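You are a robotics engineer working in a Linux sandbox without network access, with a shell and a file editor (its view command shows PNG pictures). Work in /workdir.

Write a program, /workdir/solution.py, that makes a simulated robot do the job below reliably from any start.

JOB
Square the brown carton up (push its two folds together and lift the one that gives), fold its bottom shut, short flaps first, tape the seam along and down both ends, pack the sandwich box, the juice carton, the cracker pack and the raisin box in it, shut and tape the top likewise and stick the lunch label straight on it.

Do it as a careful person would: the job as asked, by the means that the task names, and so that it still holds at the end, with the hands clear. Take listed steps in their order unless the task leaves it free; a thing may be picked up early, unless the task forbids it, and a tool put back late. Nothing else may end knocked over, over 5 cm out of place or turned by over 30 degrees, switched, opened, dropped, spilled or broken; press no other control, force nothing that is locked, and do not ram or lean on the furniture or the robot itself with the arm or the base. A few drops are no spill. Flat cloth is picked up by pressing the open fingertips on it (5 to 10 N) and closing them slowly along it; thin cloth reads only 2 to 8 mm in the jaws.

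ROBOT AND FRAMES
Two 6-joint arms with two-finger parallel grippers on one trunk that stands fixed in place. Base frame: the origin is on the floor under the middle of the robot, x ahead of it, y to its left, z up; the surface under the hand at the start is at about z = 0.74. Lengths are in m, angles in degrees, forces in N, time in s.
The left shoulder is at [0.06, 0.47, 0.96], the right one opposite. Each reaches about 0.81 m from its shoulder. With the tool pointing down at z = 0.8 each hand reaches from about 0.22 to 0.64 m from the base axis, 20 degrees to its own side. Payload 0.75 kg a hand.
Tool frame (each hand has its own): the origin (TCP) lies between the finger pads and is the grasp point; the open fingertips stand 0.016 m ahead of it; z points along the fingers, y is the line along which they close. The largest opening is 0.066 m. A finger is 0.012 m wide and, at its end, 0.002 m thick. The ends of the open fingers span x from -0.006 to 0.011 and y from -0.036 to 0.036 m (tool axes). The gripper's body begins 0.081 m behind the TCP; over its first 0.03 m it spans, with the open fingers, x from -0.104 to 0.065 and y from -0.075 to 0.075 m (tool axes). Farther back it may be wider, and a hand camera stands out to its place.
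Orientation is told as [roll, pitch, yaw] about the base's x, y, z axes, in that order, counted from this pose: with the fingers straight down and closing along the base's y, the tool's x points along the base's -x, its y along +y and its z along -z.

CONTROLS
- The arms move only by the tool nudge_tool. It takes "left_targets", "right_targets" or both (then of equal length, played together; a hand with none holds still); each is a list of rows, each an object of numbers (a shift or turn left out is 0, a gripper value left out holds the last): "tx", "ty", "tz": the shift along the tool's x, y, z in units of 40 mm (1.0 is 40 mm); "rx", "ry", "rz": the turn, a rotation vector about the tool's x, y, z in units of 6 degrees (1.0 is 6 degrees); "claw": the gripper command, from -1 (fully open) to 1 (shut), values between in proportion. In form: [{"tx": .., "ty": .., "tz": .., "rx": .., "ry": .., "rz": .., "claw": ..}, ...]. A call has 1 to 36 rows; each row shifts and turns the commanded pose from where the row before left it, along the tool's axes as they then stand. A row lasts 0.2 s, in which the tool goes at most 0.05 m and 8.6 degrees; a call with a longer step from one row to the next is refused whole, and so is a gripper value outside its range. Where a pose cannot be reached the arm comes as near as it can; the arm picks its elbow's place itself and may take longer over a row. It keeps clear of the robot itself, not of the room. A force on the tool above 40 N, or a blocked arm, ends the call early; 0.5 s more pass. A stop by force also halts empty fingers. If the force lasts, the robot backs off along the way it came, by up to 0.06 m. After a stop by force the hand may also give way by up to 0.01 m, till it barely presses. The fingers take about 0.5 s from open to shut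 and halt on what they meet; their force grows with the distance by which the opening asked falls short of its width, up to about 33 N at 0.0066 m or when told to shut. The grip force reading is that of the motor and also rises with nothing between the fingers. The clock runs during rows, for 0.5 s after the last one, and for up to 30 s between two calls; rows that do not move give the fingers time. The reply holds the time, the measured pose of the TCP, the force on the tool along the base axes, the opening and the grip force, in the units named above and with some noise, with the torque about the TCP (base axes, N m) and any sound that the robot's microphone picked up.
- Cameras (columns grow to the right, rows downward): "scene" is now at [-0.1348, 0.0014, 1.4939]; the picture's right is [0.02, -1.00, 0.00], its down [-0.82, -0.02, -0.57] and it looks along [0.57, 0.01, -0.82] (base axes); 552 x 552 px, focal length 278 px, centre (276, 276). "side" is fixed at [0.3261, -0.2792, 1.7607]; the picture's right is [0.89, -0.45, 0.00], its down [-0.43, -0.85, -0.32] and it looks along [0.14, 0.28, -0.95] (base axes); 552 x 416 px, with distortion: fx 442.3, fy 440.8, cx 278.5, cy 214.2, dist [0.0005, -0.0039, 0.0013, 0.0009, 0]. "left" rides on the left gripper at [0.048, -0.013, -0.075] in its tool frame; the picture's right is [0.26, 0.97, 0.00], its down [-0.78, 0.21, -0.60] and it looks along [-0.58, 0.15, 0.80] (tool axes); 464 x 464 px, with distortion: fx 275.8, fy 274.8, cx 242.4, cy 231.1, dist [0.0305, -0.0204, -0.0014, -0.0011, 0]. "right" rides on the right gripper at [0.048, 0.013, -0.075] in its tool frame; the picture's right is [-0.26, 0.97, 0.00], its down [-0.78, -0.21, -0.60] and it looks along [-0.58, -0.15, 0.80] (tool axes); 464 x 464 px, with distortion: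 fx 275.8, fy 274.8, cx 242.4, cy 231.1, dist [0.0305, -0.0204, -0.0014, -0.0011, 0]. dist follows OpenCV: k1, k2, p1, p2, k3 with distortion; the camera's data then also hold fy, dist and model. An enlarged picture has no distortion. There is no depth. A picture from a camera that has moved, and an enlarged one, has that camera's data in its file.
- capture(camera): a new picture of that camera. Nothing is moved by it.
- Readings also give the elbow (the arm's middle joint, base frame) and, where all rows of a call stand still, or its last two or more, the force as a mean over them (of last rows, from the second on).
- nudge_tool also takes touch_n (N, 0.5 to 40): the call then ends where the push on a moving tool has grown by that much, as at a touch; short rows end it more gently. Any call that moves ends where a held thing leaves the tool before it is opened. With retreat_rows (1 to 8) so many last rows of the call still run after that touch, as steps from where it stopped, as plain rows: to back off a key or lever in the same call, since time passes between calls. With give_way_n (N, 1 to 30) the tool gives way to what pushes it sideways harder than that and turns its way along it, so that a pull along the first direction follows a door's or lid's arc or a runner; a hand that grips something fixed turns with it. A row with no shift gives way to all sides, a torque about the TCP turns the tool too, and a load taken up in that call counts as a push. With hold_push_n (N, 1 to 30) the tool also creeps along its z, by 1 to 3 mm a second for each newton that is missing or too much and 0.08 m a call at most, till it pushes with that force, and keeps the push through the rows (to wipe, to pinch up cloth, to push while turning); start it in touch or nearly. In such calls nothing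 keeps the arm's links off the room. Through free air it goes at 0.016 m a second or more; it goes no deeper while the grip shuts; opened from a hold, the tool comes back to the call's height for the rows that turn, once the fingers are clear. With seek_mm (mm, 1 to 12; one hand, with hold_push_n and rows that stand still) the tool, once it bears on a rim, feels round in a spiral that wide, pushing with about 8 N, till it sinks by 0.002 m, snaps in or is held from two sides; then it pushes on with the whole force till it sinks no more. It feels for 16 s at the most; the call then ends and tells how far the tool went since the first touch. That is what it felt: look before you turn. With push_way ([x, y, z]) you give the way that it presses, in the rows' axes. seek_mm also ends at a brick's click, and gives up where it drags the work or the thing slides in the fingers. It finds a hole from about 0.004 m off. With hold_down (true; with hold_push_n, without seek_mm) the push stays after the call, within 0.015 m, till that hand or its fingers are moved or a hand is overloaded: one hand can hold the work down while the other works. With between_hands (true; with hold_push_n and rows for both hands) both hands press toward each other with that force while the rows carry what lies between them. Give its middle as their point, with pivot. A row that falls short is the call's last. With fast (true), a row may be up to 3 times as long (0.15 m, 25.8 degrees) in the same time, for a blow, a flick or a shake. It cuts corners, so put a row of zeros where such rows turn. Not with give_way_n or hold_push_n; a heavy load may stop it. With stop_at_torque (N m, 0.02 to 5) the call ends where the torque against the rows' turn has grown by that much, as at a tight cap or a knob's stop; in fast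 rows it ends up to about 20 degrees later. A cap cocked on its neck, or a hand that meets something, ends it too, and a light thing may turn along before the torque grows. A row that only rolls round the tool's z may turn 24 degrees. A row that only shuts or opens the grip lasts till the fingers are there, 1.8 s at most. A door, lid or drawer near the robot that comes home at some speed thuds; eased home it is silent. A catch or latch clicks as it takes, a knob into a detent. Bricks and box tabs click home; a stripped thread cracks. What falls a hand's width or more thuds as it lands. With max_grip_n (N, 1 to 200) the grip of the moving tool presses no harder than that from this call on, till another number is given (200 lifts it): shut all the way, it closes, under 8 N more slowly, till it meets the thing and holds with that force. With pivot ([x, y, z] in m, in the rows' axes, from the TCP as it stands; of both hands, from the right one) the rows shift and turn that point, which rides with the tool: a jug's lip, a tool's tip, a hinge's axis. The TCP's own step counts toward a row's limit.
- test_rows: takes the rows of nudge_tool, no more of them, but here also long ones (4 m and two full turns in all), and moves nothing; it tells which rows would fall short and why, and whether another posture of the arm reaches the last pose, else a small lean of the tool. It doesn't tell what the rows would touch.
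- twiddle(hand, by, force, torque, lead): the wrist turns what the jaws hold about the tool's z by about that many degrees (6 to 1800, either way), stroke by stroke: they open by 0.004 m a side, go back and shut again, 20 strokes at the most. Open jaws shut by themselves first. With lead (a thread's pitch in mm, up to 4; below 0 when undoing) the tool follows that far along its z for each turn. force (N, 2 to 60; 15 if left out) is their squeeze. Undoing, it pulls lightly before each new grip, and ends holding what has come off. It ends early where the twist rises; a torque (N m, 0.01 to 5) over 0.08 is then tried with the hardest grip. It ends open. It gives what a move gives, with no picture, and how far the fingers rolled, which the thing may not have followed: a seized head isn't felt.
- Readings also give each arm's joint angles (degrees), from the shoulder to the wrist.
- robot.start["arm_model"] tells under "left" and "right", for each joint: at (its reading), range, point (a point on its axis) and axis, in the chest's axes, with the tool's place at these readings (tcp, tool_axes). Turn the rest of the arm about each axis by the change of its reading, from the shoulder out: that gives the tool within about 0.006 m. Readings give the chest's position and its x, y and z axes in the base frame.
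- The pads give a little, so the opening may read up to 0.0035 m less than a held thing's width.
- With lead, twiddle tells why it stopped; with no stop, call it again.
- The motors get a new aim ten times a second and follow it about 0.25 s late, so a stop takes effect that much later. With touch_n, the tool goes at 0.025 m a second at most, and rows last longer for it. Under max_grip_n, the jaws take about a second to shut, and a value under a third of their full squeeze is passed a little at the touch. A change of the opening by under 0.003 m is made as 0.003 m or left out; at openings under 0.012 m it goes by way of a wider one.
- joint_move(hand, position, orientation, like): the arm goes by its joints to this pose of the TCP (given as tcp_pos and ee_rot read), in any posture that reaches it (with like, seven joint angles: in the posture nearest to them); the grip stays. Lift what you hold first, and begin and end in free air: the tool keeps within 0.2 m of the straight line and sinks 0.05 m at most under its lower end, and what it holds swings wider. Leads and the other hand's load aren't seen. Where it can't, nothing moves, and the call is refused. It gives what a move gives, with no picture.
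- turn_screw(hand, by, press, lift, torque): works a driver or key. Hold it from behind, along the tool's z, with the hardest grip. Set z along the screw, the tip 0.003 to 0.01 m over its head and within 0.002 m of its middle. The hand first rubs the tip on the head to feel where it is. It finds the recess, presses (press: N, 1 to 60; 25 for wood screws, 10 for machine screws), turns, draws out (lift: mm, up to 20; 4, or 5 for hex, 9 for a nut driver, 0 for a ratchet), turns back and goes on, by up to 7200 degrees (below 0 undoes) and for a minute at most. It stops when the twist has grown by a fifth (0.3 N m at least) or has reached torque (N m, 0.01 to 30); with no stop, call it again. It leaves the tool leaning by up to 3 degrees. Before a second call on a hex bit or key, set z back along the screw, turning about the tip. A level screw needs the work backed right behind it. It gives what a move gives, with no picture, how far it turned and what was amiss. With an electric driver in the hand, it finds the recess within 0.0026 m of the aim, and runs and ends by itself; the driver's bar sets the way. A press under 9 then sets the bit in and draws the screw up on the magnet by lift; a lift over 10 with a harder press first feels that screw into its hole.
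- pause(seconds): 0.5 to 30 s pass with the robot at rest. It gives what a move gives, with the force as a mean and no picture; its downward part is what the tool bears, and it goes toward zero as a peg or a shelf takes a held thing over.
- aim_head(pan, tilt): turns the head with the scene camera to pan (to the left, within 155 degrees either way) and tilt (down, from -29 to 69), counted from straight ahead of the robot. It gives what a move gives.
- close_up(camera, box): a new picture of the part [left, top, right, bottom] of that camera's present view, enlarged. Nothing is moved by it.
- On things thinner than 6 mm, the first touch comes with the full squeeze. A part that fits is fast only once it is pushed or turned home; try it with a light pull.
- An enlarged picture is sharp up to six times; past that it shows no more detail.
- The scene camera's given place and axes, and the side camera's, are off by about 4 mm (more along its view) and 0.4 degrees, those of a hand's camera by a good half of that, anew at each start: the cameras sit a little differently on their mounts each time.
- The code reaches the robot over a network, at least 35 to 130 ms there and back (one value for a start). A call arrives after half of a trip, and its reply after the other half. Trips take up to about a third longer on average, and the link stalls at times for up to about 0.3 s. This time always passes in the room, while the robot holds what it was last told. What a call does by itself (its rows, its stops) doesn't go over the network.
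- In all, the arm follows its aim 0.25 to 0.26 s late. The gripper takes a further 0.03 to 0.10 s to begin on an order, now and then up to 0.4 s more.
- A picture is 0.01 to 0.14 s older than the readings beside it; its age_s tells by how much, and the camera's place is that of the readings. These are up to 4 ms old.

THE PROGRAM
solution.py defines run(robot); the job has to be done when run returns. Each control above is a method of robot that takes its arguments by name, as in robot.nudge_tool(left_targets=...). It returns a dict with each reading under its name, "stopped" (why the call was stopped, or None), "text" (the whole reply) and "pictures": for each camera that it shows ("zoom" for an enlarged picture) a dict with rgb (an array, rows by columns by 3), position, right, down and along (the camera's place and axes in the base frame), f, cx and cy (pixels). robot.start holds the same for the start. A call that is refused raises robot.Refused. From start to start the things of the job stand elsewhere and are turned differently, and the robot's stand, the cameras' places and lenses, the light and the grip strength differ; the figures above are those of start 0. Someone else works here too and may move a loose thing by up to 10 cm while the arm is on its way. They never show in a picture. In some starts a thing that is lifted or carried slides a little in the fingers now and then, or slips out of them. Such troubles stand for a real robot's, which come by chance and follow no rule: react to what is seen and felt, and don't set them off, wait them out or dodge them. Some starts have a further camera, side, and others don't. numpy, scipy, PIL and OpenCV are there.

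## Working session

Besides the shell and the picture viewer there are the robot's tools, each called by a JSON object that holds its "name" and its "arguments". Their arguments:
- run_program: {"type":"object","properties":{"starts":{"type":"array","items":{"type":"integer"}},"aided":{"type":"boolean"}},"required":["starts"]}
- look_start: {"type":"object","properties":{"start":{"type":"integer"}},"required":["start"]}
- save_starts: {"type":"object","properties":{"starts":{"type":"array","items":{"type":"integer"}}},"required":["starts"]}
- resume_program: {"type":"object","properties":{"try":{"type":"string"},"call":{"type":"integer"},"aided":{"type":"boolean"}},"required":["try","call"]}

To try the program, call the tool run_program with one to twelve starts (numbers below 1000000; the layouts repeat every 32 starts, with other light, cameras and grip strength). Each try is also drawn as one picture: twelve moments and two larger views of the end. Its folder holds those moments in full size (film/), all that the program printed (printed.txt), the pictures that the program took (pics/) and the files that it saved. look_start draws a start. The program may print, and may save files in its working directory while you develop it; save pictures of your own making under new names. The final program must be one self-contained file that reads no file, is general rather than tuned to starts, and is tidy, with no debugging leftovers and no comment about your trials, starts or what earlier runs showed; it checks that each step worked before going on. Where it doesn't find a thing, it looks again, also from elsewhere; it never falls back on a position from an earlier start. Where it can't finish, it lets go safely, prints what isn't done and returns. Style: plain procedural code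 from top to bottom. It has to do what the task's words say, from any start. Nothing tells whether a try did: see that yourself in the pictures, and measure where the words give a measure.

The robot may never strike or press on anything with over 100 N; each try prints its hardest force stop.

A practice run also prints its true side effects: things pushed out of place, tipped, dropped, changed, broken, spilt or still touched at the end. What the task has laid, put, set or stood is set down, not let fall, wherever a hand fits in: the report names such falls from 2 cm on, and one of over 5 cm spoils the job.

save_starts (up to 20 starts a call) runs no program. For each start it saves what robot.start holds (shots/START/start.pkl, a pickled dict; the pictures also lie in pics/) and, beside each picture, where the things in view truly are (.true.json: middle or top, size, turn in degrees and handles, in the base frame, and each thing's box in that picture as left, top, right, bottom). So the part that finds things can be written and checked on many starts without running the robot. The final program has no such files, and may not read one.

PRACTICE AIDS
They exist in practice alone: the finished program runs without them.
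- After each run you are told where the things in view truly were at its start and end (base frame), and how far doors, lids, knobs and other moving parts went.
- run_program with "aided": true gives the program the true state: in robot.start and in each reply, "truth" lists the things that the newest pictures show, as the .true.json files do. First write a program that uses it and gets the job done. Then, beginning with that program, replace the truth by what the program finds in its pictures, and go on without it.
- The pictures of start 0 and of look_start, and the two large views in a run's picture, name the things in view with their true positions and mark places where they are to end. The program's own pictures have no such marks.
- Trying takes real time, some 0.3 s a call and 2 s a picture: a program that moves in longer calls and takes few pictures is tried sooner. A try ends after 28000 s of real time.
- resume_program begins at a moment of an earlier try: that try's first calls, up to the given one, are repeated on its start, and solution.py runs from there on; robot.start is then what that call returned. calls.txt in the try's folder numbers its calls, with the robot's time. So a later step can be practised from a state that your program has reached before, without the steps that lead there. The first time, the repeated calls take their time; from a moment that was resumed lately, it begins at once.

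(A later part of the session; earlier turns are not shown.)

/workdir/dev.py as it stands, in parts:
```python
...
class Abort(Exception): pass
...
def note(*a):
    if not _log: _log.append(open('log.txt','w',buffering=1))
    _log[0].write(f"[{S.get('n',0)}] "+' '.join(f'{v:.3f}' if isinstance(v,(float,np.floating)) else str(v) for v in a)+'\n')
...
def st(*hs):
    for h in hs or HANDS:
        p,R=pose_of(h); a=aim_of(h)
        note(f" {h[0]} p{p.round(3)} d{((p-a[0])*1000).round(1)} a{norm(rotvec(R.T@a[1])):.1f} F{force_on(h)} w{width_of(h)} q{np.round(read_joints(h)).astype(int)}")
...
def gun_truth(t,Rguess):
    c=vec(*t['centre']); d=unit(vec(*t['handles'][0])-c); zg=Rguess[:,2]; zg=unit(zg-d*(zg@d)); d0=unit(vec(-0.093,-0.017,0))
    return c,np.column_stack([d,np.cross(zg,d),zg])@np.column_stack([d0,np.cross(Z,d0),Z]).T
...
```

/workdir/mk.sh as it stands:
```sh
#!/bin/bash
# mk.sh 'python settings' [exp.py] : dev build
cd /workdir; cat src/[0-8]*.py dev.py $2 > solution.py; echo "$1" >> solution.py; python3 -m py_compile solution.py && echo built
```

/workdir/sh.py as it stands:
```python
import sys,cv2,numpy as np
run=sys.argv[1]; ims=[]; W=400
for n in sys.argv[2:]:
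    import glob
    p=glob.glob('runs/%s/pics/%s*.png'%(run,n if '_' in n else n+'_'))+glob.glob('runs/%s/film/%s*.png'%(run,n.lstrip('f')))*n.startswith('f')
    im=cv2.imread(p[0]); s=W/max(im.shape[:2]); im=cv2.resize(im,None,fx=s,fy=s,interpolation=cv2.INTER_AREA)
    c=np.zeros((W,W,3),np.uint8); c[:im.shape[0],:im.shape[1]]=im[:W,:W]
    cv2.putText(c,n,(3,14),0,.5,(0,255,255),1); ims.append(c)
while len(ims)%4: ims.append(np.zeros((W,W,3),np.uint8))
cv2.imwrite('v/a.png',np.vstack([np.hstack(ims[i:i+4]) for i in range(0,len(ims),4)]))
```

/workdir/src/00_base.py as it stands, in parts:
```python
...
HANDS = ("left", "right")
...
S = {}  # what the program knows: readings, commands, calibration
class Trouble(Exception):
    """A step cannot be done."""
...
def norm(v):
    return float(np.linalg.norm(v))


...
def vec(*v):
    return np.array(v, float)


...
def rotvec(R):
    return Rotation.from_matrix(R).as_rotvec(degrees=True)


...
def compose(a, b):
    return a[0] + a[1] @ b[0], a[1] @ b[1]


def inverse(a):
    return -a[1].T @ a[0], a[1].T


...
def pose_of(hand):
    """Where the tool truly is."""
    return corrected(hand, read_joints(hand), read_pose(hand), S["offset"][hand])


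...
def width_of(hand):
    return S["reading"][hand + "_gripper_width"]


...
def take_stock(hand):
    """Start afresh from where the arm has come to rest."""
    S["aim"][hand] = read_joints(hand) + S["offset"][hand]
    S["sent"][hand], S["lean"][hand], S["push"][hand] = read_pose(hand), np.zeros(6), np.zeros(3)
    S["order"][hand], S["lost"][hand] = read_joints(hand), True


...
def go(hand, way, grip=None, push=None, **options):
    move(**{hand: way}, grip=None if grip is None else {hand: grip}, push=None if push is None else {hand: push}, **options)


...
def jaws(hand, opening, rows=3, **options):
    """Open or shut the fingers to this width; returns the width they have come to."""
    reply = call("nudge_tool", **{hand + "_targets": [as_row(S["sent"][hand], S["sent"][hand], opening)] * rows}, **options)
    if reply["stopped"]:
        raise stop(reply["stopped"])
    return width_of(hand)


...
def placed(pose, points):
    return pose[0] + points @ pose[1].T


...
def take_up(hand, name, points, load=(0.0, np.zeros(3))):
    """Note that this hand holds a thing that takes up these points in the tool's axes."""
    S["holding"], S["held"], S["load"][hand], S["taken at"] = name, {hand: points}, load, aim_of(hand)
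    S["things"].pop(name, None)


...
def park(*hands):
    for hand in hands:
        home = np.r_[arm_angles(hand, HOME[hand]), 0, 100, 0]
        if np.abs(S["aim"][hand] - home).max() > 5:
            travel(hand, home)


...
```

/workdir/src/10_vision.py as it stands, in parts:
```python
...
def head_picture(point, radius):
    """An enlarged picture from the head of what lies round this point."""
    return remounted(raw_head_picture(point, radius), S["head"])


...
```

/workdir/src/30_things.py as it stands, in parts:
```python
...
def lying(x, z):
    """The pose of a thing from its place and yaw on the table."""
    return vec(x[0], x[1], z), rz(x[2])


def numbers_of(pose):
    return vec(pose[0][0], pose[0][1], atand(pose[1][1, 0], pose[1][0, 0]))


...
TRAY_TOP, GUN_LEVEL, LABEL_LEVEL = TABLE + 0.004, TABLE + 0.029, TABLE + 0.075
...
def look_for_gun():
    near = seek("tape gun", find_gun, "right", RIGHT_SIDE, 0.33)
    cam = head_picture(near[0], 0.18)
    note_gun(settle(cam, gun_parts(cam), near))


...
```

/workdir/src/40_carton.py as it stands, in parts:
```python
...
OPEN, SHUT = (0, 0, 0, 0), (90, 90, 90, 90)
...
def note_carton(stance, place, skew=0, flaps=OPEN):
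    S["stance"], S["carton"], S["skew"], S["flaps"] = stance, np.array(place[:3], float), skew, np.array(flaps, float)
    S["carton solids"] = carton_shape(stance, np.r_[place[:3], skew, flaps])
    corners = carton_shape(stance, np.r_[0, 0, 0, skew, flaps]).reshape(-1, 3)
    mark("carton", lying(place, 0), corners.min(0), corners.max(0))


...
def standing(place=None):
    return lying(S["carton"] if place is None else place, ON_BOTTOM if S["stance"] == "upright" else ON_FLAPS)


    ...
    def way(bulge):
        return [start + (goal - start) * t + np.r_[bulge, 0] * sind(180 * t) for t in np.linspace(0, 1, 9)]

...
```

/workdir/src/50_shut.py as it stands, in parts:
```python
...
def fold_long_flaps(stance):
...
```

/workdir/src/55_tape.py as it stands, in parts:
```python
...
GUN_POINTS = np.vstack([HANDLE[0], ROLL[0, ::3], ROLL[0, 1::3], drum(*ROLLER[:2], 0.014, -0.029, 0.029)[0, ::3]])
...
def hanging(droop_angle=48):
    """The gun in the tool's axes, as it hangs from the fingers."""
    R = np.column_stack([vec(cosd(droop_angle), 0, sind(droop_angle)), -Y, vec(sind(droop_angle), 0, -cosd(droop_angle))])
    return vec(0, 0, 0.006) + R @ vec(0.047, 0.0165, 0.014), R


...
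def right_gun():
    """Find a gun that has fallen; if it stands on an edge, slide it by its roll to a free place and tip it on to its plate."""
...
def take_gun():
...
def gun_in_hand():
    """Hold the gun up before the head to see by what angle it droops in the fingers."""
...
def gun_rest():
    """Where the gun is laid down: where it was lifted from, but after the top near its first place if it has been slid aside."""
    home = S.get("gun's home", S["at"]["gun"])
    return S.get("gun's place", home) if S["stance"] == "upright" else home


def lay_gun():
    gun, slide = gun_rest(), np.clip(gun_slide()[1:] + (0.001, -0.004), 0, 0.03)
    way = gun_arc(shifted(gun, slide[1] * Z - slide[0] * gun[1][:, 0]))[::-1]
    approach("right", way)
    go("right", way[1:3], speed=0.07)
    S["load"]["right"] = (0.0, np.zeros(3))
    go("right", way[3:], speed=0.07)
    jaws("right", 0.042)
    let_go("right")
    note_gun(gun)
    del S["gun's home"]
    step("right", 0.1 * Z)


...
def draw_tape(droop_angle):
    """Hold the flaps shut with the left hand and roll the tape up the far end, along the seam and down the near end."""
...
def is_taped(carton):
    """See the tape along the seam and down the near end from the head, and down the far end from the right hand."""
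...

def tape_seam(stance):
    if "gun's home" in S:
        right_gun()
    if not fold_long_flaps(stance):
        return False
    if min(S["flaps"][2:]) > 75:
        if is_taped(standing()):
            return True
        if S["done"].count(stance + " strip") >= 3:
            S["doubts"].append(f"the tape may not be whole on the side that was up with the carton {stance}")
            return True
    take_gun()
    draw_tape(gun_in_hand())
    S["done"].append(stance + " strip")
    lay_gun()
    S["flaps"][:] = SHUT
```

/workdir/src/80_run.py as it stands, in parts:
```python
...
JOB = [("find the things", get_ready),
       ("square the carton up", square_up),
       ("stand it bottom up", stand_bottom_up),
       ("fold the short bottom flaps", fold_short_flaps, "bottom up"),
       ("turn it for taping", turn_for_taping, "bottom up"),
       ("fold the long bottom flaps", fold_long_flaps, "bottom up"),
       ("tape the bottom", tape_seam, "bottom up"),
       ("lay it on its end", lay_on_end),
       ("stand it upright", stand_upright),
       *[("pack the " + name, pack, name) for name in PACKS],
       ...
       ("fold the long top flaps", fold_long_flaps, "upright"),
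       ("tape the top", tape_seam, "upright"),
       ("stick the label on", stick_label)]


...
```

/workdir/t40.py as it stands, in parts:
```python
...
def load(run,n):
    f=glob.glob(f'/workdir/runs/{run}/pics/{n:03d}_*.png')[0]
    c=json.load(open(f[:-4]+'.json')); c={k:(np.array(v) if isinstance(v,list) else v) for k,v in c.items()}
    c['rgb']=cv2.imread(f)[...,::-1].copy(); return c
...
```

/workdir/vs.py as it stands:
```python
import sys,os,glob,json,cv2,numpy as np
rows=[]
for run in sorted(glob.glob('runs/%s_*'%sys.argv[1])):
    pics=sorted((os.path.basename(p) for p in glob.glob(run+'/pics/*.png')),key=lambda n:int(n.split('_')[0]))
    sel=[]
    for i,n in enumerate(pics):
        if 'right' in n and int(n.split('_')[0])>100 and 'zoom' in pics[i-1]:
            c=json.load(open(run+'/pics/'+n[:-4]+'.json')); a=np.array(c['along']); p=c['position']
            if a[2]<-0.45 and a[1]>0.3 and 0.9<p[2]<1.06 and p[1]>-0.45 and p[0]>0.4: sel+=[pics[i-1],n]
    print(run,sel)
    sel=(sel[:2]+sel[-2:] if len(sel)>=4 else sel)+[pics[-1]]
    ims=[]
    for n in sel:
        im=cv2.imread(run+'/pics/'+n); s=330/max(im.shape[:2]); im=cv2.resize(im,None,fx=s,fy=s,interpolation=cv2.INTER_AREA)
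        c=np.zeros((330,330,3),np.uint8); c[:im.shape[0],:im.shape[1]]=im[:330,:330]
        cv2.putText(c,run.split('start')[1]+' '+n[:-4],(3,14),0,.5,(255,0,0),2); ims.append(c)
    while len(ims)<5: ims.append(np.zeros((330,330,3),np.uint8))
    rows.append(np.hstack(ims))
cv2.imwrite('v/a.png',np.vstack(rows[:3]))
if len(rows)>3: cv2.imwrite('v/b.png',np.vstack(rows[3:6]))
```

{"name": "run_program", "arguments": {"starts": [18027], "aided": true}}

```text
start 18027: the program ran to its end; ended at 115 s after 57 calls; force stops 0; side effects: none; picture: runs/125_start18027/film.png
truly, at the start (base frame, m): sandwich box middle [0.465, 0.264, 0.764], turned -91.0 degrees; brown carton inside top [0.283, 0.04, 0.818], turned -114.0 degrees; juice carton middle [0.387, 0.266, 0.763], turned -91.0 degrees; cracker pack middle [0.314, 0.267, 0.758], turned -91.0 degrees; raisin box middle [0.244, 0.268, 0.755], turned -91.0 degrees; lunch label middle [0.43, -0.331, 0.815], turned -66.0 degrees; brown carton back top flap middle [0.343, -0.151, 0.751], turned to 0.0 degrees (shut 90.0, open 0.0); brown carton back wall middle [0.262, -0.115, 0.751], turned to 178.0 degrees (shut 90.0, open 0.0); brown carton front top flap middle [0.405, -0.015, 0.742], turned to 0.0 degrees (shut 90.0, open 0.0); brown carton left top flap middle [0.414, 0.014, 0.748], turned to 0.0 degrees (shut 90.0, open 0.0); brown carton left wall middle [0.336, 0.049, 0.748], turned to 2.0 degrees (shut 90.0, open 0.0); brown carton back bottom flap middle [0.181, -0.078, 0.751], turned to 0.0 degrees (shut 90.0, open 0.0); brown carton front bottom flap middle [0.243, 0.059, 0.742], turned to 0.0 degrees (shut 90.0, open 0.0); brown carton left bottom flap middle [0.259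, 0.084, 0.748], turned to 0.0 degrees (shut 90.0, open 0.0); lunch tray middle [0.357, 0.266, 0.745], turned -91.0 degrees; leaflet middle [0.654, -0.081, 0.873], turned -88.0 degrees
truly, at the end (base frame, m): brown carton middle [0.324, 0.022, 0.742], turned -114.0 degrees; sandwich box middle [0.465, 0.264, 0.764], turned -91.0 degrees; brown carton inside top [0.283, 0.04, 0.818], turned -114.0 degrees; juice carton middle [0.387, 0.266, 0.763], turned -91.0 degrees; cracker pack middle [0.314, 0.267, 0.758], turned -91.0 degrees; raisin box middle [0.244, 0.268, 0.755], turned -91.0 degrees; lunch label middle [0.43, -0.331, 0.815], turned -66.0 degrees; red tape gun middle [0.253, -0.418, 0.769], turned -91.0 degrees; lunch tray middle [0.357, 0.266, 0.745], turned -91.0 degrees; label feeder middle [0.454, -0.32, 0.777], turned -66.0 degrees; brown carton right wall middle [0.249, -0.142, 0.744], turned to 2.0 degrees (shut 90.0, open 0.0); brown carton back top flap middle [0.343, -0.151, 0.751], turned to 0.0 degrees (shut 90.0, open 0.0); brown carton back wall middle [0.262, -0.115, 0.751], turned to 178.0 degrees (shut 90.0, open 0.0); cane basket middle [0.495, -0.578, 0.76], turned -90.0 degrees
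truly, parts that move: brown carton back top flap turns from 90 (shut) to 0 (open) degrees: 0 at the start, 0 to 0 on the way, 0 at the end; brown carton back wall turns from 90 (shut) to 0 (open) degrees: 178 at the start, 178 to 178 on the way, 178 at the end; brown carton front top flap turns from 90 (shut) to 0 (open) degrees: 0 at the start, 0 to 0 on the way, 0 at the end; brown carton left top flap turns from 90 (shut) to 0 (open) degrees: 0 at the start, 0 to 0 on the way, 0 at the end; brown carton left wall turns from 90 (shut) to 0 (open) degrees: 2 at the start, 2 to 2 on the way, 2 at the end; brown carton back bottom flap turns from 90 (shut) to 0 (open) degrees: 0 at the start, 0 to 0 on the way, 0 at the end; brown carton front bottom flap turns from 90 (shut) to 0 (open) degrees: 0 at the start, 0 to 0 on the way, 0 at the end; brown carton left bottom flap turns from 90 (shut) to 0 (open) degrees: 0 at the start, 0 to 0 on the way, 0 at the end
Stopped, since until. Not done: square the carton up; stand it bottom up; fold the short bottom flaps; turn it for taping; fold the long bottom flaps; tape the bottom; lay it on its end; stand it upright; pack the sandwich box; pack the juice carton; pack the cracker pack; pack the raisin box; fold the short top flaps; turn it for taping; fold the long top flaps; tape the top; stick the label on
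```

```bash
cd /workdir && cat > exp.py <<'E'
_begin2=begin
def begin(robot):
    _begin2(robot)
    s,t=pickle.load(open('/workdir/runs/125_start18027/ck1.pkl','rb'))
    S.update(s); S['reading']=robot.start; S['job']=5
    for h in HANDS: take_stock(h)
    note_carton('bottom up',vec(0.35,-0.06,-30),0,(88,88,52,52))
    S["gun's home"]=S['at']['gun']=lying((0.283,-0.415,-92),GUN_LEVEL); del S['things']['gun'], S['things']['gun handle']
    if width_of('right')<0.03: take_up("right", "gun", placed(hanging(), GUN_POINTS), (0.42, vec(0.06, 0, 0.04)))
def show(tag):
    head_picture(vec(0.33,-0.42,0.8),0.28); g=TR.get('red tape gun',{}); note(tag,g.get('centre'),g.get('yaw'),g.get('tilt'),g.get('foot_top_z'),'basket',TR.get('cane basket',{}).get('centre')); st('right')
def trial():
    S['tries']=S.get('tries',0)+1
    if S['tries']>3: raise Abort()
    show('before')
    if S['holding']:
        tool=pose_of('right'); g=gun_truth(TR['red tape gun'],tool[1]@hanging()[1]); h=compose(inverse(compose(tool,hanging())),g); note('true in nominal gun axes',h[0]*1000,rotvec(h[1]))
        try: lay_gun()
        finally: show('laid')
    else:
        right_gun(); park('right'); show('righted'); look_for_gun()
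    return True
JOB[:]=[('trial',trial)]
E
./mk.sh "WATCH=('tipped',)" exp.py
```

```text
built
```

{"name": "resume_program", "arguments": {"try": "124_start18027", "call": 206, "aided": true}}

```text
start 18027: the program ran to its end; ended at 449 s after 25 calls; force stops 1, the hardest at 40 N; side effects: none; picture: runs/126_start18027/film.png
truly, at the start (base frame, m): sandwich box middle [0.465, 0.264, 0.764], turned -91.0 degrees; brown carton inside top [0.283, 0.04, 0.818], turned -114.0 degrees; juice carton middle [0.387, 0.266, 0.763], turned -91.0 degrees; cracker pack middle [0.314, 0.267, 0.758], turned -91.0 degrees; raisin box middle [0.244, 0.268, 0.755], turned -91.0 degrees; lunch label middle [0.43, -0.331, 0.815], turned -66.0 degrees; brown carton back top flap middle [0.343, -0.151, 0.751], turned to 0.0 degrees (shut 90.0, open 0.0); brown carton back wall middle [0.262, -0.115, 0.751], turned to 178.0 degrees (shut 90.0, open 0.0); brown carton front top flap middle [0.405, -0.015, 0.742], turned to 0.0 degrees (shut 90.0, open 0.0); brown carton left top flap middle [0.414, 0.014, 0.748], turned to 0.0 degrees (shut 90.0, open 0.0); brown carton left wall middle [0.336, 0.049, 0.748], turned to 2.0 degrees (shut 90.0, open 0.0); brown carton back bottom flap middle [0.181, -0.078, 0.751], turned to 0.0 degrees (shut 90.0, open 0.0); brown carton front bottom flap middle [0.243, 0.059, 0.742], turned to 0.0 degrees (shut 90.0, open 0.0); brown carton left bottom flap middle [0.259, 0.084, 0.748], turned to 0.0 degrees (shut 90.0, open 0.0); lunch tray middle [0.357, 0.266, 0.745], turned -91.0 degrees; leaflet middle [0.654, -0.081, 0.873], turned -88.0 degrees
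truly, at the end (base frame, m): brown carton middle [0.294, -0.159, 0.866], turned -27.0 degrees; sandwich box middle [0.465, 0.264, 0.764], turned -91.0 degrees; brown carton inside top [0.329, -0.091, 0.911], turned -27.0 degrees; juice carton middle [0.387, 0.266, 0.763], turned -91.0 degrees; cracker pack middle [0.314, 0.267, 0.758], turned -91.0 degrees; raisin box middle [0.244, 0.268, 0.755], turned -91.0 degrees; lunch label middle [0.43, -0.331, 0.815], turned -66.0 degrees; red tape gun middle [0.28, -0.405, 0.769], turned -92.0 degrees; brown carton front bottom flap middle [0.307, -0.133, 0.941], turned to 52.3 degrees (shut 90.0, open 0.0); lunch tray middle [0.357, 0.266, 0.745], turned -91.0 degrees; brown carton right bottom flap middle [0.393, -0.123, 0.914], turned to 88.8 degrees (shut 90.0, open 0.0); brown carton front top flap middle [0.294, -0.158, 0.778], turned to 1.7 degrees (shut 90.0, open 0.0); label feeder middle [0.454, -0.32, 0.777], turned -66.0 degrees; brown carton left bottom flap middle [0.27, -0.062, 0.914], turned to 88.7 degrees (shut 90.0, open 0.0); brown carton back bottom flap middle [0.356, -0.053, 0.94], turned to 52.9 degrees (shut 90.0, open 0.0); brown carton left wall middle [0.237, -0.043, 0.866], turned to 87.5 degrees (shut 90.0, open 0.0)
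truly, parts that move: brown carton back top flap turns from 90 (shut) to 0 (open) degrees: 0 at the start, -0.6 to 2.3 on the way, 0.9 at the end; brown carton back wall turns from 90 (shut) to 0 (open) degrees: 178 at the start, 45 to 178 on the way, 92.5 at the end; brown carton front top flap turns from 90 (shut) to 0 (open) degrees: 0 at the start, -0.5 to 3.4 on the way, 1.7 at the end; brown carton left top flap turns from 90 (shut) to 0 (open) degrees: 0 at the start, 0 to 0 on the way, -0 at the end; brown carton left wall turns from 90 (shut) to 0 (open) degrees: 2 at the start, 2 to 135 on the way, 87.5 at the end; brown carton back bottom flap turns from 90 (shut) to 0 (open) degrees: 0 at the start, 0 to 90.3 on the way, 52.9 at the end; brown carton front bottom flap turns from 90 (shut) to 0 (open) degrees: 0 at the start, -2 to 90.3 on the way, 52.3 at the end; brown carton left bottom flap turns from 90 (shut) to 0 (open) degrees: 0 at the start, 0 to 132.5 on the way, 88.7 at the end
Starting the step anew, since a move was cut short (stopped in row 12 (right hand): the force on the tool passed its limit at 40 N (the readings are from after the stop)).
The carton is packed, taped and labelled.
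```

```bash
cd /workdir && cut -c1-240 runs/126_start18027/log.txt; grep -n "" runs/126_start18027/calls.txt | tail -26 | tr '\n' ';'
```

```text
[57] == 6 trial  t=417 cpu=1
[58] before [0.251, -0.223, 1.136] 71.000 95 [0.98, 1.292] basket None
[58]  r p[ 0.229 -0.236  1.186] d[-0.3  0.4 -0.4] a0.1 F[ -3.9  -2.7 -10.1] w0.0218 q[ 45 -35 107  15  69 -20]
[58] true in nominal gun axes [ -1.449  -2.256 -31.158] [-0.898  4.945 -0.133]
[59] slide [55.5 -6.  22. ]
[63] STOP stopped in row 12 (right hand): the force on the tool passed its limit at 40 N (the readings are from after the stop); the command
[64] laid [0.284, -0.405, 0.769] -92.000 0 [0.74, 0.798] basket [0.495, -0.578, 0.76]
[64]  r p[ 0.27  -0.361  0.789] d[-0.2  0.1 -0.1] a0.0 F[ 1.2  1.3 -2. ] w0.0218 q[ 27   6 146   1  28 -61]
[64] TROUBLE a move was cut short (stopped in row 12 (right hand): the force on the tool passed its limit at 40 N (the readings are from after the stop))
[70] slide [24.75  1.   32.  ]
[78] before [0.28, -0.405, 0.769] -92.000 0 [0.74, 0.798] basket [0.495, -0.578, 0.76]
[78]  r p[ 0.189 -0.43   1.041] d[-0.3 -0.1 -1.6] a0.4 F[ 0.1 -0.2 -4.9] w0.0417 q[ 18 -37 127   0 100   1]
[79] fallen [  0.291  -0.444 -92.      0.      0.   ] 10314 [   0.224   -0.435 -106.     -17.5     90.   ] 3138 [  0.221  -0.4   -90.     15.     90.   ] 3086 [  0.233  -0.439 -89.     46.75   90.   ] 3730 [  0.279  -0.427  92.    184.75   
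[80] righted [0.28, -0.405, 0.769] -92.000 0 [0.74, 0.798] basket [0.495, -0.578, 0.76]
[80]  r p[ 0.189 -0.43   1.041] d[-0.3 -0.1 -1.6] a0.4 F[ 0.1 -0.2 -4.9] w0.0417 q[ 18 -37 127   0 100   1]
[82] == end t=448 cpu=3
206:206 417.1 s nudge_tool;207:207 417.2 s close_up;208:208 417.2 s capture;209:209 418.2 s joint_move;210:210 420.4 s nudge_tool;211:211 422.8 s nudge_tool;212:212 426.1 s nudge_tool;213:213 426.1 s close_up;214:214 426.9 s joint_move;215:215 428.3 s nudge_tool;216:216 430.0 s nudge_tool;217:217 430.8 s joint_move;218:218 432.6 s nudge_tool;219:219 432.6 s capture;220:220 434.7 s nudge_tool;221:221 437.1 s nudge_tool;222:222 440.0 s nudge_tool;223:223 441.8 s nudge_tool;224:224 443.4 s nudge_tool;225:225 445.0 s nudge_tool;226:226 447.5 s nudge_tool;227:227 447.5 s close_up;228:228 447.6 s close_up;229:229 449.0 s close_up;230:230 449.1 s close_up;231:231 449.4 s close_up;
```

```bash
cd /workdir && python3 - <<'E'
def sub(f,a,b):
    s=open(f).read(); assert s.count(a)==1,(f,a,s.count(a)); open(f,'w').write(s.replace(a,b))
sub('src/55_tape.py','''    go("right", way[3:], speed=0.07)
    jaws("right", 0.042)
''','''    with suppress(Trouble):  # a gun that has slid in the fingers can meet the table early
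        go("right", way[3:], speed=0.07)
    if pose_of("right")[0][2] > way[-1][0][2] + 0.035:
        raise Trouble("the tape gun has not come down")
    jaws("right", 0.042)
''')
sub('src/55_tape.py','''def tape_seam(stance):
    if "gun's home" in S:
        right_gun()
    if not fold_long_flaps(stance):
        return False
    if min(S["flaps"][2:]) > 75:
        if is_taped(standing()):
            return True
        if S["done"].count(stance + " strip") >= 3:
            S["doubts"].append(f"the tape may not be whole on the side that was up with the carton {stance}")
            return True
    take_gun()
    draw_tape(gun_in_hand())
    S["done"].append(stance + " strip")
    lay_gun()
    S["flaps"][:] = SHUT
''','''def tape_seam(stance):
    if S["holding"] == "gun":
        lay_gun()
    if "gun's home" in S:
        right_gun()
    if not fold_long_flaps(stance):
        return False
    if min(S["flaps"][2:]) > 75:
        if is_taped(standing()):
            return True
        if S["done"].count(stance + " strip") >= 3:
            S["doubts"].append(f"the tape may not be whole on the side that was up with the carton {stance}")
            return True
    take_gun()
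    draw_tape(gun_in_hand())
    S["done"].append(stance + " strip")
    S["flaps"][:] = SHUT
    lay_gun()


def put_gun_away():
    """Lay the gun in its place if it has fallen elsewhere."""
    if S["holding"] != "gun":
        if "gun's home" not in S:
            return True
        right_gun()
        if norm((numbers_of(S["at"]["gun"]) - numbers_of(gun_rest())) * (1, 1, 0.001)) < 0.015:
            return True
        take_gun()
    lay_gun()
''')
sub('src/80_run.py','''       ("tape the bottom", tape_seam, "bottom up"),
''','''       ("tape the bottom", tape_seam, "bottom up"),
       ("put the tape gun away", put_gun_away),
''')
sub('src/80_run.py','''       ("tape the top", tape_seam, "upright"),
''','''       ("tape the top", tape_seam, "upright"),
       ("put the tape gun away", put_gun_away),
''')
E
sed -i "s/vec(0.35,-0.06,-30)/vec(0.329,-0.091,-27)/" exp.py; ./mk.sh "WATCH=('tipped',)" exp.py
```

```text
built
```

{"name": "resume_program", "arguments": {"try": "124_start18027", "call": 223, "aided": true}}

```text
start 18027: the program ran to its end; ended at 476 s after 27 calls; force stops 3, the hardest at 47 N; side effects: none; picture: runs/127_start18027/film.png
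truly, at the start (base frame, m): sandwich box middle [0.465, 0.264, 0.764], turned -91.0 degrees; brown carton inside top [0.283, 0.04, 0.818], turned -114.0 degrees; juice carton middle [0.387, 0.266, 0.763], turned -91.0 degrees; cracker pack middle [0.314, 0.267, 0.758], turned -91.0 degrees; raisin box middle [0.244, 0.268, 0.755], turned -91.0 degrees; lunch label middle [0.43, -0.331, 0.815], turned -66.0 degrees; brown carton back top flap middle [0.343, -0.151, 0.751], turned to 0.0 degrees (shut 90.0, open 0.0); brown carton back wall middle [0.262, -0.115, 0.751], turned to 178.0 degrees (shut 90.0, open 0.0); brown carton front top flap middle [0.405, -0.015, 0.742], turned to 0.0 degrees (shut 90.0, open 0.0); brown carton left top flap middle [0.414, 0.014, 0.748], turned to 0.0 degrees (shut 90.0, open 0.0); brown carton left wall middle [0.336, 0.049, 0.748], turned to 2.0 degrees (shut 90.0, open 0.0); brown carton back bottom flap middle [0.181, -0.078, 0.751], turned to 0.0 degrees (shut 90.0, open 0.0); brown carton front bottom flap middle [0.243, 0.059, 0.742], turned to 0.0 degrees (shut 90.0, open 0.0); brown carton left bottom flap middle [0.259, 0.084, 0.748], turned to 0.0 degrees (shut 90.0, open 0.0); lunch tray middle [0.357, 0.266, 0.745], turned -91.0 degrees; leaflet middle [0.654, -0.081, 0.873], turned -88.0 degrees
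truly, at the end (base frame, m): brown carton middle [0.294, -0.159, 0.866], turned -27.0 degrees; sandwich box middle [0.465, 0.264, 0.764], turned -91.0 degrees; brown carton inside top [0.329, -0.091, 0.911], turned -27.0 degrees; juice carton middle [0.387, 0.266, 0.763], turned -91.0 degrees; cracker pack middle [0.314, 0.267, 0.758], turned -91.0 degrees; raisin box middle [0.244, 0.268, 0.755], turned -91.0 degrees; lunch label middle [0.43, -0.331, 0.815], turned -66.0 degrees; red tape gun middle [0.341, -0.333, 0.804], turned -145.0 degrees; brown carton front bottom flap middle [0.307, -0.133, 0.941], turned to 52.3 degrees (shut 90.0, open 0.0); lunch tray middle [0.357, 0.266, 0.745], turned -91.0 degrees; brown carton right bottom flap middle [0.393, -0.123, 0.914], turned to 88.8 degrees (shut 90.0, open 0.0); brown carton front top flap middle [0.294, -0.158, 0.778], turned to 1.7 degrees (shut 90.0, open 0.0); label feeder middle [0.454, -0.32, 0.777], turned -66.0 degrees; brown carton left bottom flap middle [0.27, -0.062, 0.914], turned to 88.7 degrees (shut 90.0, open 0.0); brown carton back bottom flap middle [0.356, -0.053, 0.94], turned to 52.9 degrees (shut 90.0, open 0.0); brown carton left wall middle [0.237, -0.043, 0.866], turned to 87.5 degrees (shut 90.0, open 0.0)
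truly, parts that move: brown carton back top flap turns from 90 (shut) to 0 (open) degrees: 0 at the start, 0 to 0 on the way, 0 at the end; brown carton back wall turns from 90 (shut) to 0 (open) degrees: 178 at the start, 92.5 to 178 on the way, 92.5 at the end; brown carton front top flap turns from 90 (shut) to 0 (open) degrees: 0 at the start, 0 to 1.7 on the way, 1.7 at the end; brown carton left top flap turns from 90 (shut) to 0 (open) degrees: 0 at the start, 0 to 0 on the way, -0 at the end; brown carton left wall turns from 90 (shut) to 0 (open) degrees: 2 at the start, 2 to 87.5 on the way, 87.5 at the end; brown carton back bottom flap turns from 90 (shut) to 0 (open) degrees: 0 at the start, 0 to 52.9 on the way, 52.9 at the end; brown carton front bottom flap turns from 90 (shut) to 0 (open) degrees: 0 at the start, 0 to 52.3 on the way, 52.3 at the end; brown carton left bottom flap turns from 90 (shut) to 0 (open) degrees: 0 at the start, 0 to 88.7 on the way, 88.7 at the end
Starting the step anew, since the tape gun has not come down.
The carton is packed, taped and labelled.
```

```bash
cd /workdir && cut -c1-160 runs/127_start18027/log.txt | head -8; sed -i "s/if width_of('right')<0.03:/if HOLD:/" exp.py; ./mk.sh "WATCH=('tipped',);HOLD=False" exp.py
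```

```text
[57] == 6 trial  t=442 cpu=1
[58] before [0.33, -0.336, 0.802] -148.000 29 [0.701, 0.903] basket None
[58]  r p[ 0.188 -0.429  1.045] d[0.  0.3 0.1] a0.1 F[3.6 1.8 4.6] w0.0148 q[ 18 -38 126   0 100   0]
[58] true in nominal gun axes [ -24.43   -63.41  -300.799] [  3.265 -10.523  13.718]
[59] slide [-27. 104. 108.]
[63] STOP stopped in row 10 (right hand): the force on the tool passed its limit at 40 N (the readings are from after the stop); the command
[64] laid [0.33, -0.335, 0.802] -148.000 29 [0.701, 0.903] basket None
[64]  r p[ 0.268 -0.338  0.842] d[ 0.1  0.  -0.2] a0.1 F[-1.5 -0.7  3.7] w0.0144 q[ 32  -3 141   1  43 -55]
built
```

{"name": "resume_program", "arguments": {"try": "124_start18027", "call": 223, "aided": true}}

```text
start 18027: the program ran to its end; ended at 444 s after 5 calls; force stops 0; side effects: none; picture: runs/128_start18027/film.png
truly, at the start (base frame, m): sandwich box middle [0.465, 0.264, 0.764], turned -91.0 degrees; brown carton inside top [0.283, 0.04, 0.818], turned -114.0 degrees; juice carton middle [0.387, 0.266, 0.763], turned -91.0 degrees; cracker pack middle [0.314, 0.267, 0.758], turned -91.0 degrees; raisin box middle [0.244, 0.268, 0.755], turned -91.0 degrees; lunch label middle [0.43, -0.331, 0.815], turned -66.0 degrees; brown carton back top flap middle [0.343, -0.151, 0.751], turned to 0.0 degrees (shut 90.0, open 0.0); brown carton back wall middle [0.262, -0.115, 0.751], turned to 178.0 degrees (shut 90.0, open 0.0); brown carton front top flap middle [0.405, -0.015, 0.742], turned to 0.0 degrees (shut 90.0, open 0.0); brown carton left top flap middle [0.414, 0.014, 0.748], turned to 0.0 degrees (shut 90.0, open 0.0); brown carton left wall middle [0.336, 0.049, 0.748], turned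 to 2.0 degrees (shut 90.0, open 0.0); brown carton back bottom flap middle [0.181, -0.078, 0.751], turned to 0.0 degrees (shut 90.0, open 0.0); brown carton front bottom flap middle [0.243, 0.059, 0.742], turned to 0.0 degrees (shut 90.0, open 0.0); brown carton left bottom flap middle [0.259, 0.084, 0.748], turned to 0.0 degrees (shut 90.0, open 0.0); lunch tray middle [0.357, 0.266, 0.745], turned -91.0 degrees; leaflet middle [0.654, -0.081, 0.873], turned -88.0 degrees
truly, at the end (base frame, m): brown carton middle [0.294, -0.159, 0.866], turned -27.0 degrees; sandwich box middle [0.465, 0.264, 0.764], turned -91.0 degrees; brown carton inside top [0.329, -0.091, 0.911], turned -27.0 degrees; juice carton middle [0.387, 0.266, 0.763], turned -91.0 degrees; cracker pack middle [0.314, 0.267, 0.758], turned -91.0 degrees; raisin box middle [0.244, 0.268, 0.755], turned -91.0 degrees; lunch label middle [0.43, -0.331, 0.815], turned -66.0 degrees; red tape gun middle [0.33, -0.336, 0.802], turned -148.0 degrees; brown carton front bottom flap middle [0.307, -0.133, 0.941], turned to 52.3 degrees (shut 90.0, open 0.0); lunch tray middle [0.357, 0.266, 0.745], turned -91.0 degrees; brown carton right bottom flap middle [0.393, -0.123, 0.914], turned to 88.8 degrees (shut 90.0, open 0.0); brown carton front top flap middle [0.294, -0.158, 0.778], turned to 1.7 degrees (shut 90.0, open 0.0); label feeder middle [0.454, -0.32, 0.777], turned -66.0 degrees; brown carton left bottom flap middle [0.27, -0.062, 0.914], turned to 88.7 degrees (shut 90.0, open 0.0); brown carton back bottom flap middle [0.356, -0.053, 0.94], turned to 52.9 degrees (shut 90.0, open 0.0); brown carton left wall middle [0.237, -0.043, 0.866], turned to 87.5 degrees (shut 90.0, open 0.0)
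truly, parts that move: brown carton back top flap turns from 90 (shut) to 0 (open) degrees: 0 at the start, 0 to 0 on the way, 0 at the end; brown carton back wall turns from 90 (shut) to 0 (open) degrees: 178 at the start, 178 to 178 on the way, 178 at the end; brown carton front top flap turns from 90 (shut) to 0 (open) degrees: 0 at the start, 0 to 1.7 on the way, 1.7 at the end; brown carton left top flap turns from 90 (shut) to 0 (open) degrees: 0 at the start, 0 to 0 on the way, 0 at the end; brown carton left wall turns from 90 (shut) to 0 (open) degrees: 2 at the start, 2 to 87.5 on the way, 87.5 at the end; brown carton back bottom flap turns from 90 (shut) to 0 (open) degrees: 0 at the start, 0 to 52.9 on the way, 52.9 at the end; brown carton front bottom flap turns from 90 (shut) to 0 (open) degrees: 0 at the start, 0 to 52.3 on the way, 52.3 at the end; brown carton left bottom flap turns from 90 (shut) to 0 (open) degrees: 0 at the start, 0 to 88.7 on the way, 88.7 at the end
The carton is packed, taped and labelled.
```

```bash
cd /workdir && cut -c1-330 runs/128_start18027/log.txt; ls runs/128_start18027/pics | sort -n | grep png | tail -6; python3 sh.py 128_start18027 $(ls runs/128_start18027/pics | sort -n | grep png | tail -4 | sed 's/.png//')
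```

```text
[57] == 6 trial  t=442 cpu=0
[58] before [0.33, -0.336, 0.802] -148.000 29 [0.701, 0.903] basket None
[58]  r p[ 0.188 -0.429  1.045] d[0.  0.3 0.1] a0.1 F[3.6 1.8 4.6] w0.0148 q[ 18 -38 126   0 100   0]
[59] fallen [   0.322   -0.378 -161.       0.       0.   ] 7616 [   0.28    -0.305 -177.     -10.75    90.   ] 5566 [   0.274   -0.315 -157.      15.      90.   ] 6159 [   0.28    -0.311 -138.      37.75    90.   ] 5744 [  0.356  -0.336  13.    187.     90.   ] 3919
[60] righted [0.33, -0.336, 0.802] -148.000 29 [0.701, 0.903] basket None
[60]  r p[ 0.188 -0.429  1.045] d[0.  0.3 0.1] a0.1 F[3.6 1.8 4.6] w0.0148 q[ 18 -38 126   0 100   0]
[62] == end t=442 cpu=2
264_zoom.png
265_zoom.png
266_zoom.png
267_zoom.png
268_zoom.png
```

View /workdir/v/a.png

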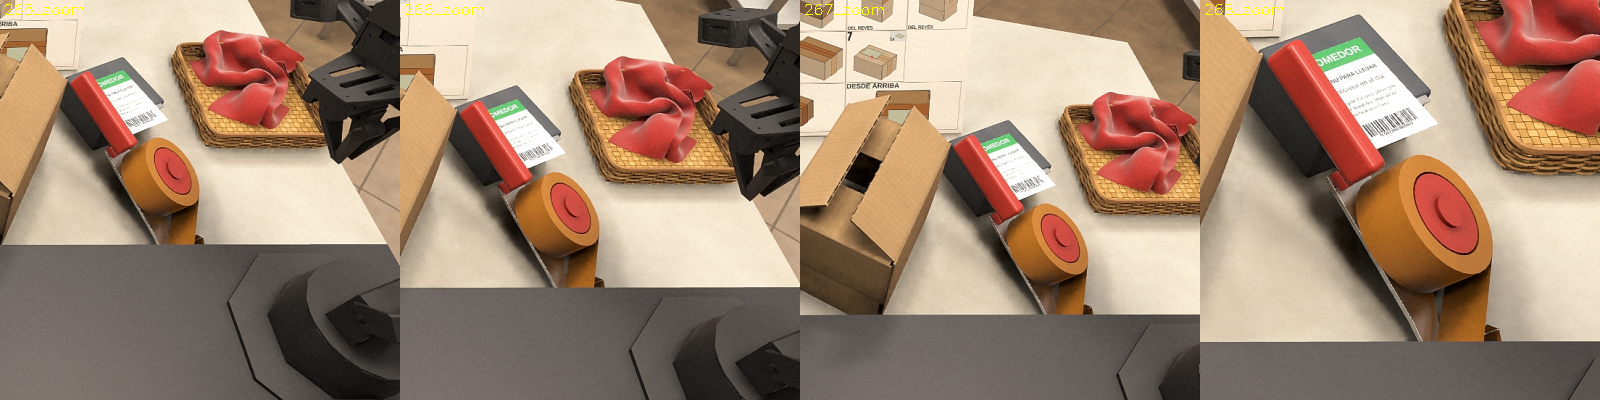

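```bash
cd /workdir && ./mk.sh "WATCH=('tipped',);HOLD=True" exp.py
```

```text
built
```

{"name": "resume_program", "arguments": {"try": "124_start18027", "call": 206, "aided": true}}

```text
start 18027: the program ran to its end; ended at 430 s after 10 calls; force stops 1, the hardest at 40 N; side effects: none; picture: runs/129_start18027/film.png
truly, at the start (base frame, m): sandwich box middle [0.465, 0.264, 0.764], turned -91.0 degrees; brown carton inside top [0.283, 0.04, 0.818], turned -114.0 degrees; juice carton middle [0.387, 0.266, 0.763], turned -91.0 degrees; cracker pack middle [0.314, 0.267, 0.758], turned -91.0 degrees; raisin box middle [0.244, 0.268, 0.755], turned -91.0 degrees; lunch label middle [0.43, -0.331, 0.815], turned -66.0 degrees; brown carton back top flap middle [0.343, -0.151, 0.751], turned to 0.0 degrees (shut 90.0, open 0.0); brown carton back wall middle [0.262, -0.115, 0.751], turned to 178.0 degrees (shut 90.0, open 0.0); brown carton front top flap middle [0.405, -0.015, 0.742], turned to 0.0 degrees (shut 90.0, open 0.0); brown carton left top flap middle [0.414, 0.014, 0.748], turned to 0.0 degrees (shut 90.0, open 0.0); brown carton left wall middle [0.336, 0.049, 0.748], turned to 2.0 degrees (shut 90.0, open 0.0); brown carton back bottom flap middle [0.181, -0.078, 0.751], turned to 0.0 degrees (shut 90.0, open 0.0); brown carton front bottom flap middle [0.243, 0.059, 0.742], turned to 0.0 degrees (shut 90.0, open 0.0); brown carton left bottom flap middle [0.259, 0.084, 0.748], turned to 0.0 degrees (shut 90.0, open 0.0); lunch tray middle [0.357, 0.266, 0.745], turned -91.0 degrees; leaflet middle [0.654, -0.081, 0.873], turned -88.0 degrees
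truly, at the end (base frame, m): brown carton middle [0.294, -0.159, 0.866], turned -27.0 degrees; sandwich box middle [0.465, 0.264, 0.764], turned -91.0 degrees; brown carton inside top [0.329, -0.091, 0.911], turned -27.0 degrees; juice carton middle [0.387, 0.266, 0.763], turned -91.0 degrees; cracker pack middle [0.314, 0.267, 0.758], turned -91.0 degrees; raisin box middle [0.244, 0.268, 0.755], turned -91.0 degrees; lunch label middle [0.43, -0.331, 0.815], turned -66.0 degrees; red tape gun middle [0.282, -0.405, 0.769], turned -92.0 degrees; label feeder middle [0.454, -0.32, 0.777], turned -66.0 degrees; brown carton front top flap middle [0.294, -0.158, 0.778], turned to 1.7 degrees (shut 90.0, open 0.0); brown carton front bottom flap middle [0.307, -0.133, 0.941], turned to 52.3 degrees (shut 90.0, open 0.0); brown carton right bottom flap middle [0.393, -0.123, 0.914], turned to 88.8 degrees (shut 90.0, open 0.0); brown carton right top flap middle [0.427, -0.142, 0.782], turned to -0.0 degrees (shut 90.0, open 0.0); brown carton left bottom flap middle [0.27, -0.062, 0.914], turned to 88.7 degrees (shut 90.0, open 0.0); brown carton left wall middle [0.237, -0.043, 0.866], turned to 87.5 degrees (shut 90.0, open 0.0); brown carton back bottom flap middle [0.356, -0.053, 0.94], turned to 52.9 degrees (shut 90.0, open 0.0)
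truly, parts that move: brown carton back top flap turns from 90 (shut) to 0 (open) degrees: 0 at the start, 0 to 0 on the way, 0 at the end; brown carton back wall turns from 90 (shut) to 0 (open) degrees: 178 at the start, 92.5 to 178 on the way, 92.5 at the end; brown carton front top flap turns from 90 (shut) to 0 (open) degrees: 0 at the start, 0 to 1.7 on the way, 1.7 at the end; brown carton left top flap turns from 90 (shut) to 0 (open) degrees: 0 at the start, 0 to 0 on the way, -0 at the end; brown carton left wall turns from 90 (shut) to 0 (open) degrees: 2 at the start, 2 to 87.5 on the way, 87.5 at the end; brown carton back bottom flap turns from 90 (shut) to 0 (open) degrees: 0 at the start, 0 to 52.9 on the way, 52.9 at the end; brown carton front bottom flap turns from 90 (shut) to 0 (open) degrees: 0 at the start, 0 to 52.3 on the way, 52.3 at the end; brown carton left bottom flap turns from 90 (shut) to 0 (open) degrees: 0 at the start, 0 to 88.7 on the way, 88.7 at the end
The carton is packed, taped and labelled.
```

```bash
cd /workdir && cut -c1-200 runs/129_start18027/log.txt; python3 vs.py 124
```

```text
[57] == 6 trial  t=417 cpu=0
[58] before [0.251, -0.223, 1.136] 71.000 95 [0.98, 1.292] basket None
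[58]  r p[ 0.229 -0.236  1.186] d[-0.3  0.4 -0.4] a0.1 F[ -3.9  -2.7 -10.1] w0.0218 q[ 45 -35 107  15  69 -20]
[58] true in nominal gun axes [ -1.449  -2.256 -31.158] [-0.898  4.945 -0.133]
[59] slide [55.5 -6.  22. ]
[63] STOP stopped in row 12 (right hand): the force on the tool passed its limit at 40 N (the readings are from after the stop); the command
[67] laid [0.282, -0.405, 0.769] -92.000 0 [0.74, 0.798] basket [0.495, -0.578, 0.76]
[67]  r p[ 0.269 -0.362  0.893] d[ 0.1 -0.4  2.5] a0.5 F[ 1.1  0.  -5.9] w0.0417 q[ 28 -14 139   0  54 -60]
[67] == end t=430 cpu=1
runs/124_start16008 ['320_zoom.png', '322_right.png', '557_zoom.png', '559_right.png']
runs/124_start17001 ['276_zoom.png', '279_right.png', '529_zoom.png', '531_right.png']
runs/124_start18027 ['508_zoom.png', '510_right.png', '773_zoom.png', '775_right.png']
runs/124_start19021 ['515_zoom.png', '517_right.png']
runs/124_start20014 ['288_zoom.png', '290_right.png', '539_zoom.png', '541_right.png']
runs/124_start21007 ['290_zoom.png', '292_right.png', '567_zoom.png', '569_right.png']
```

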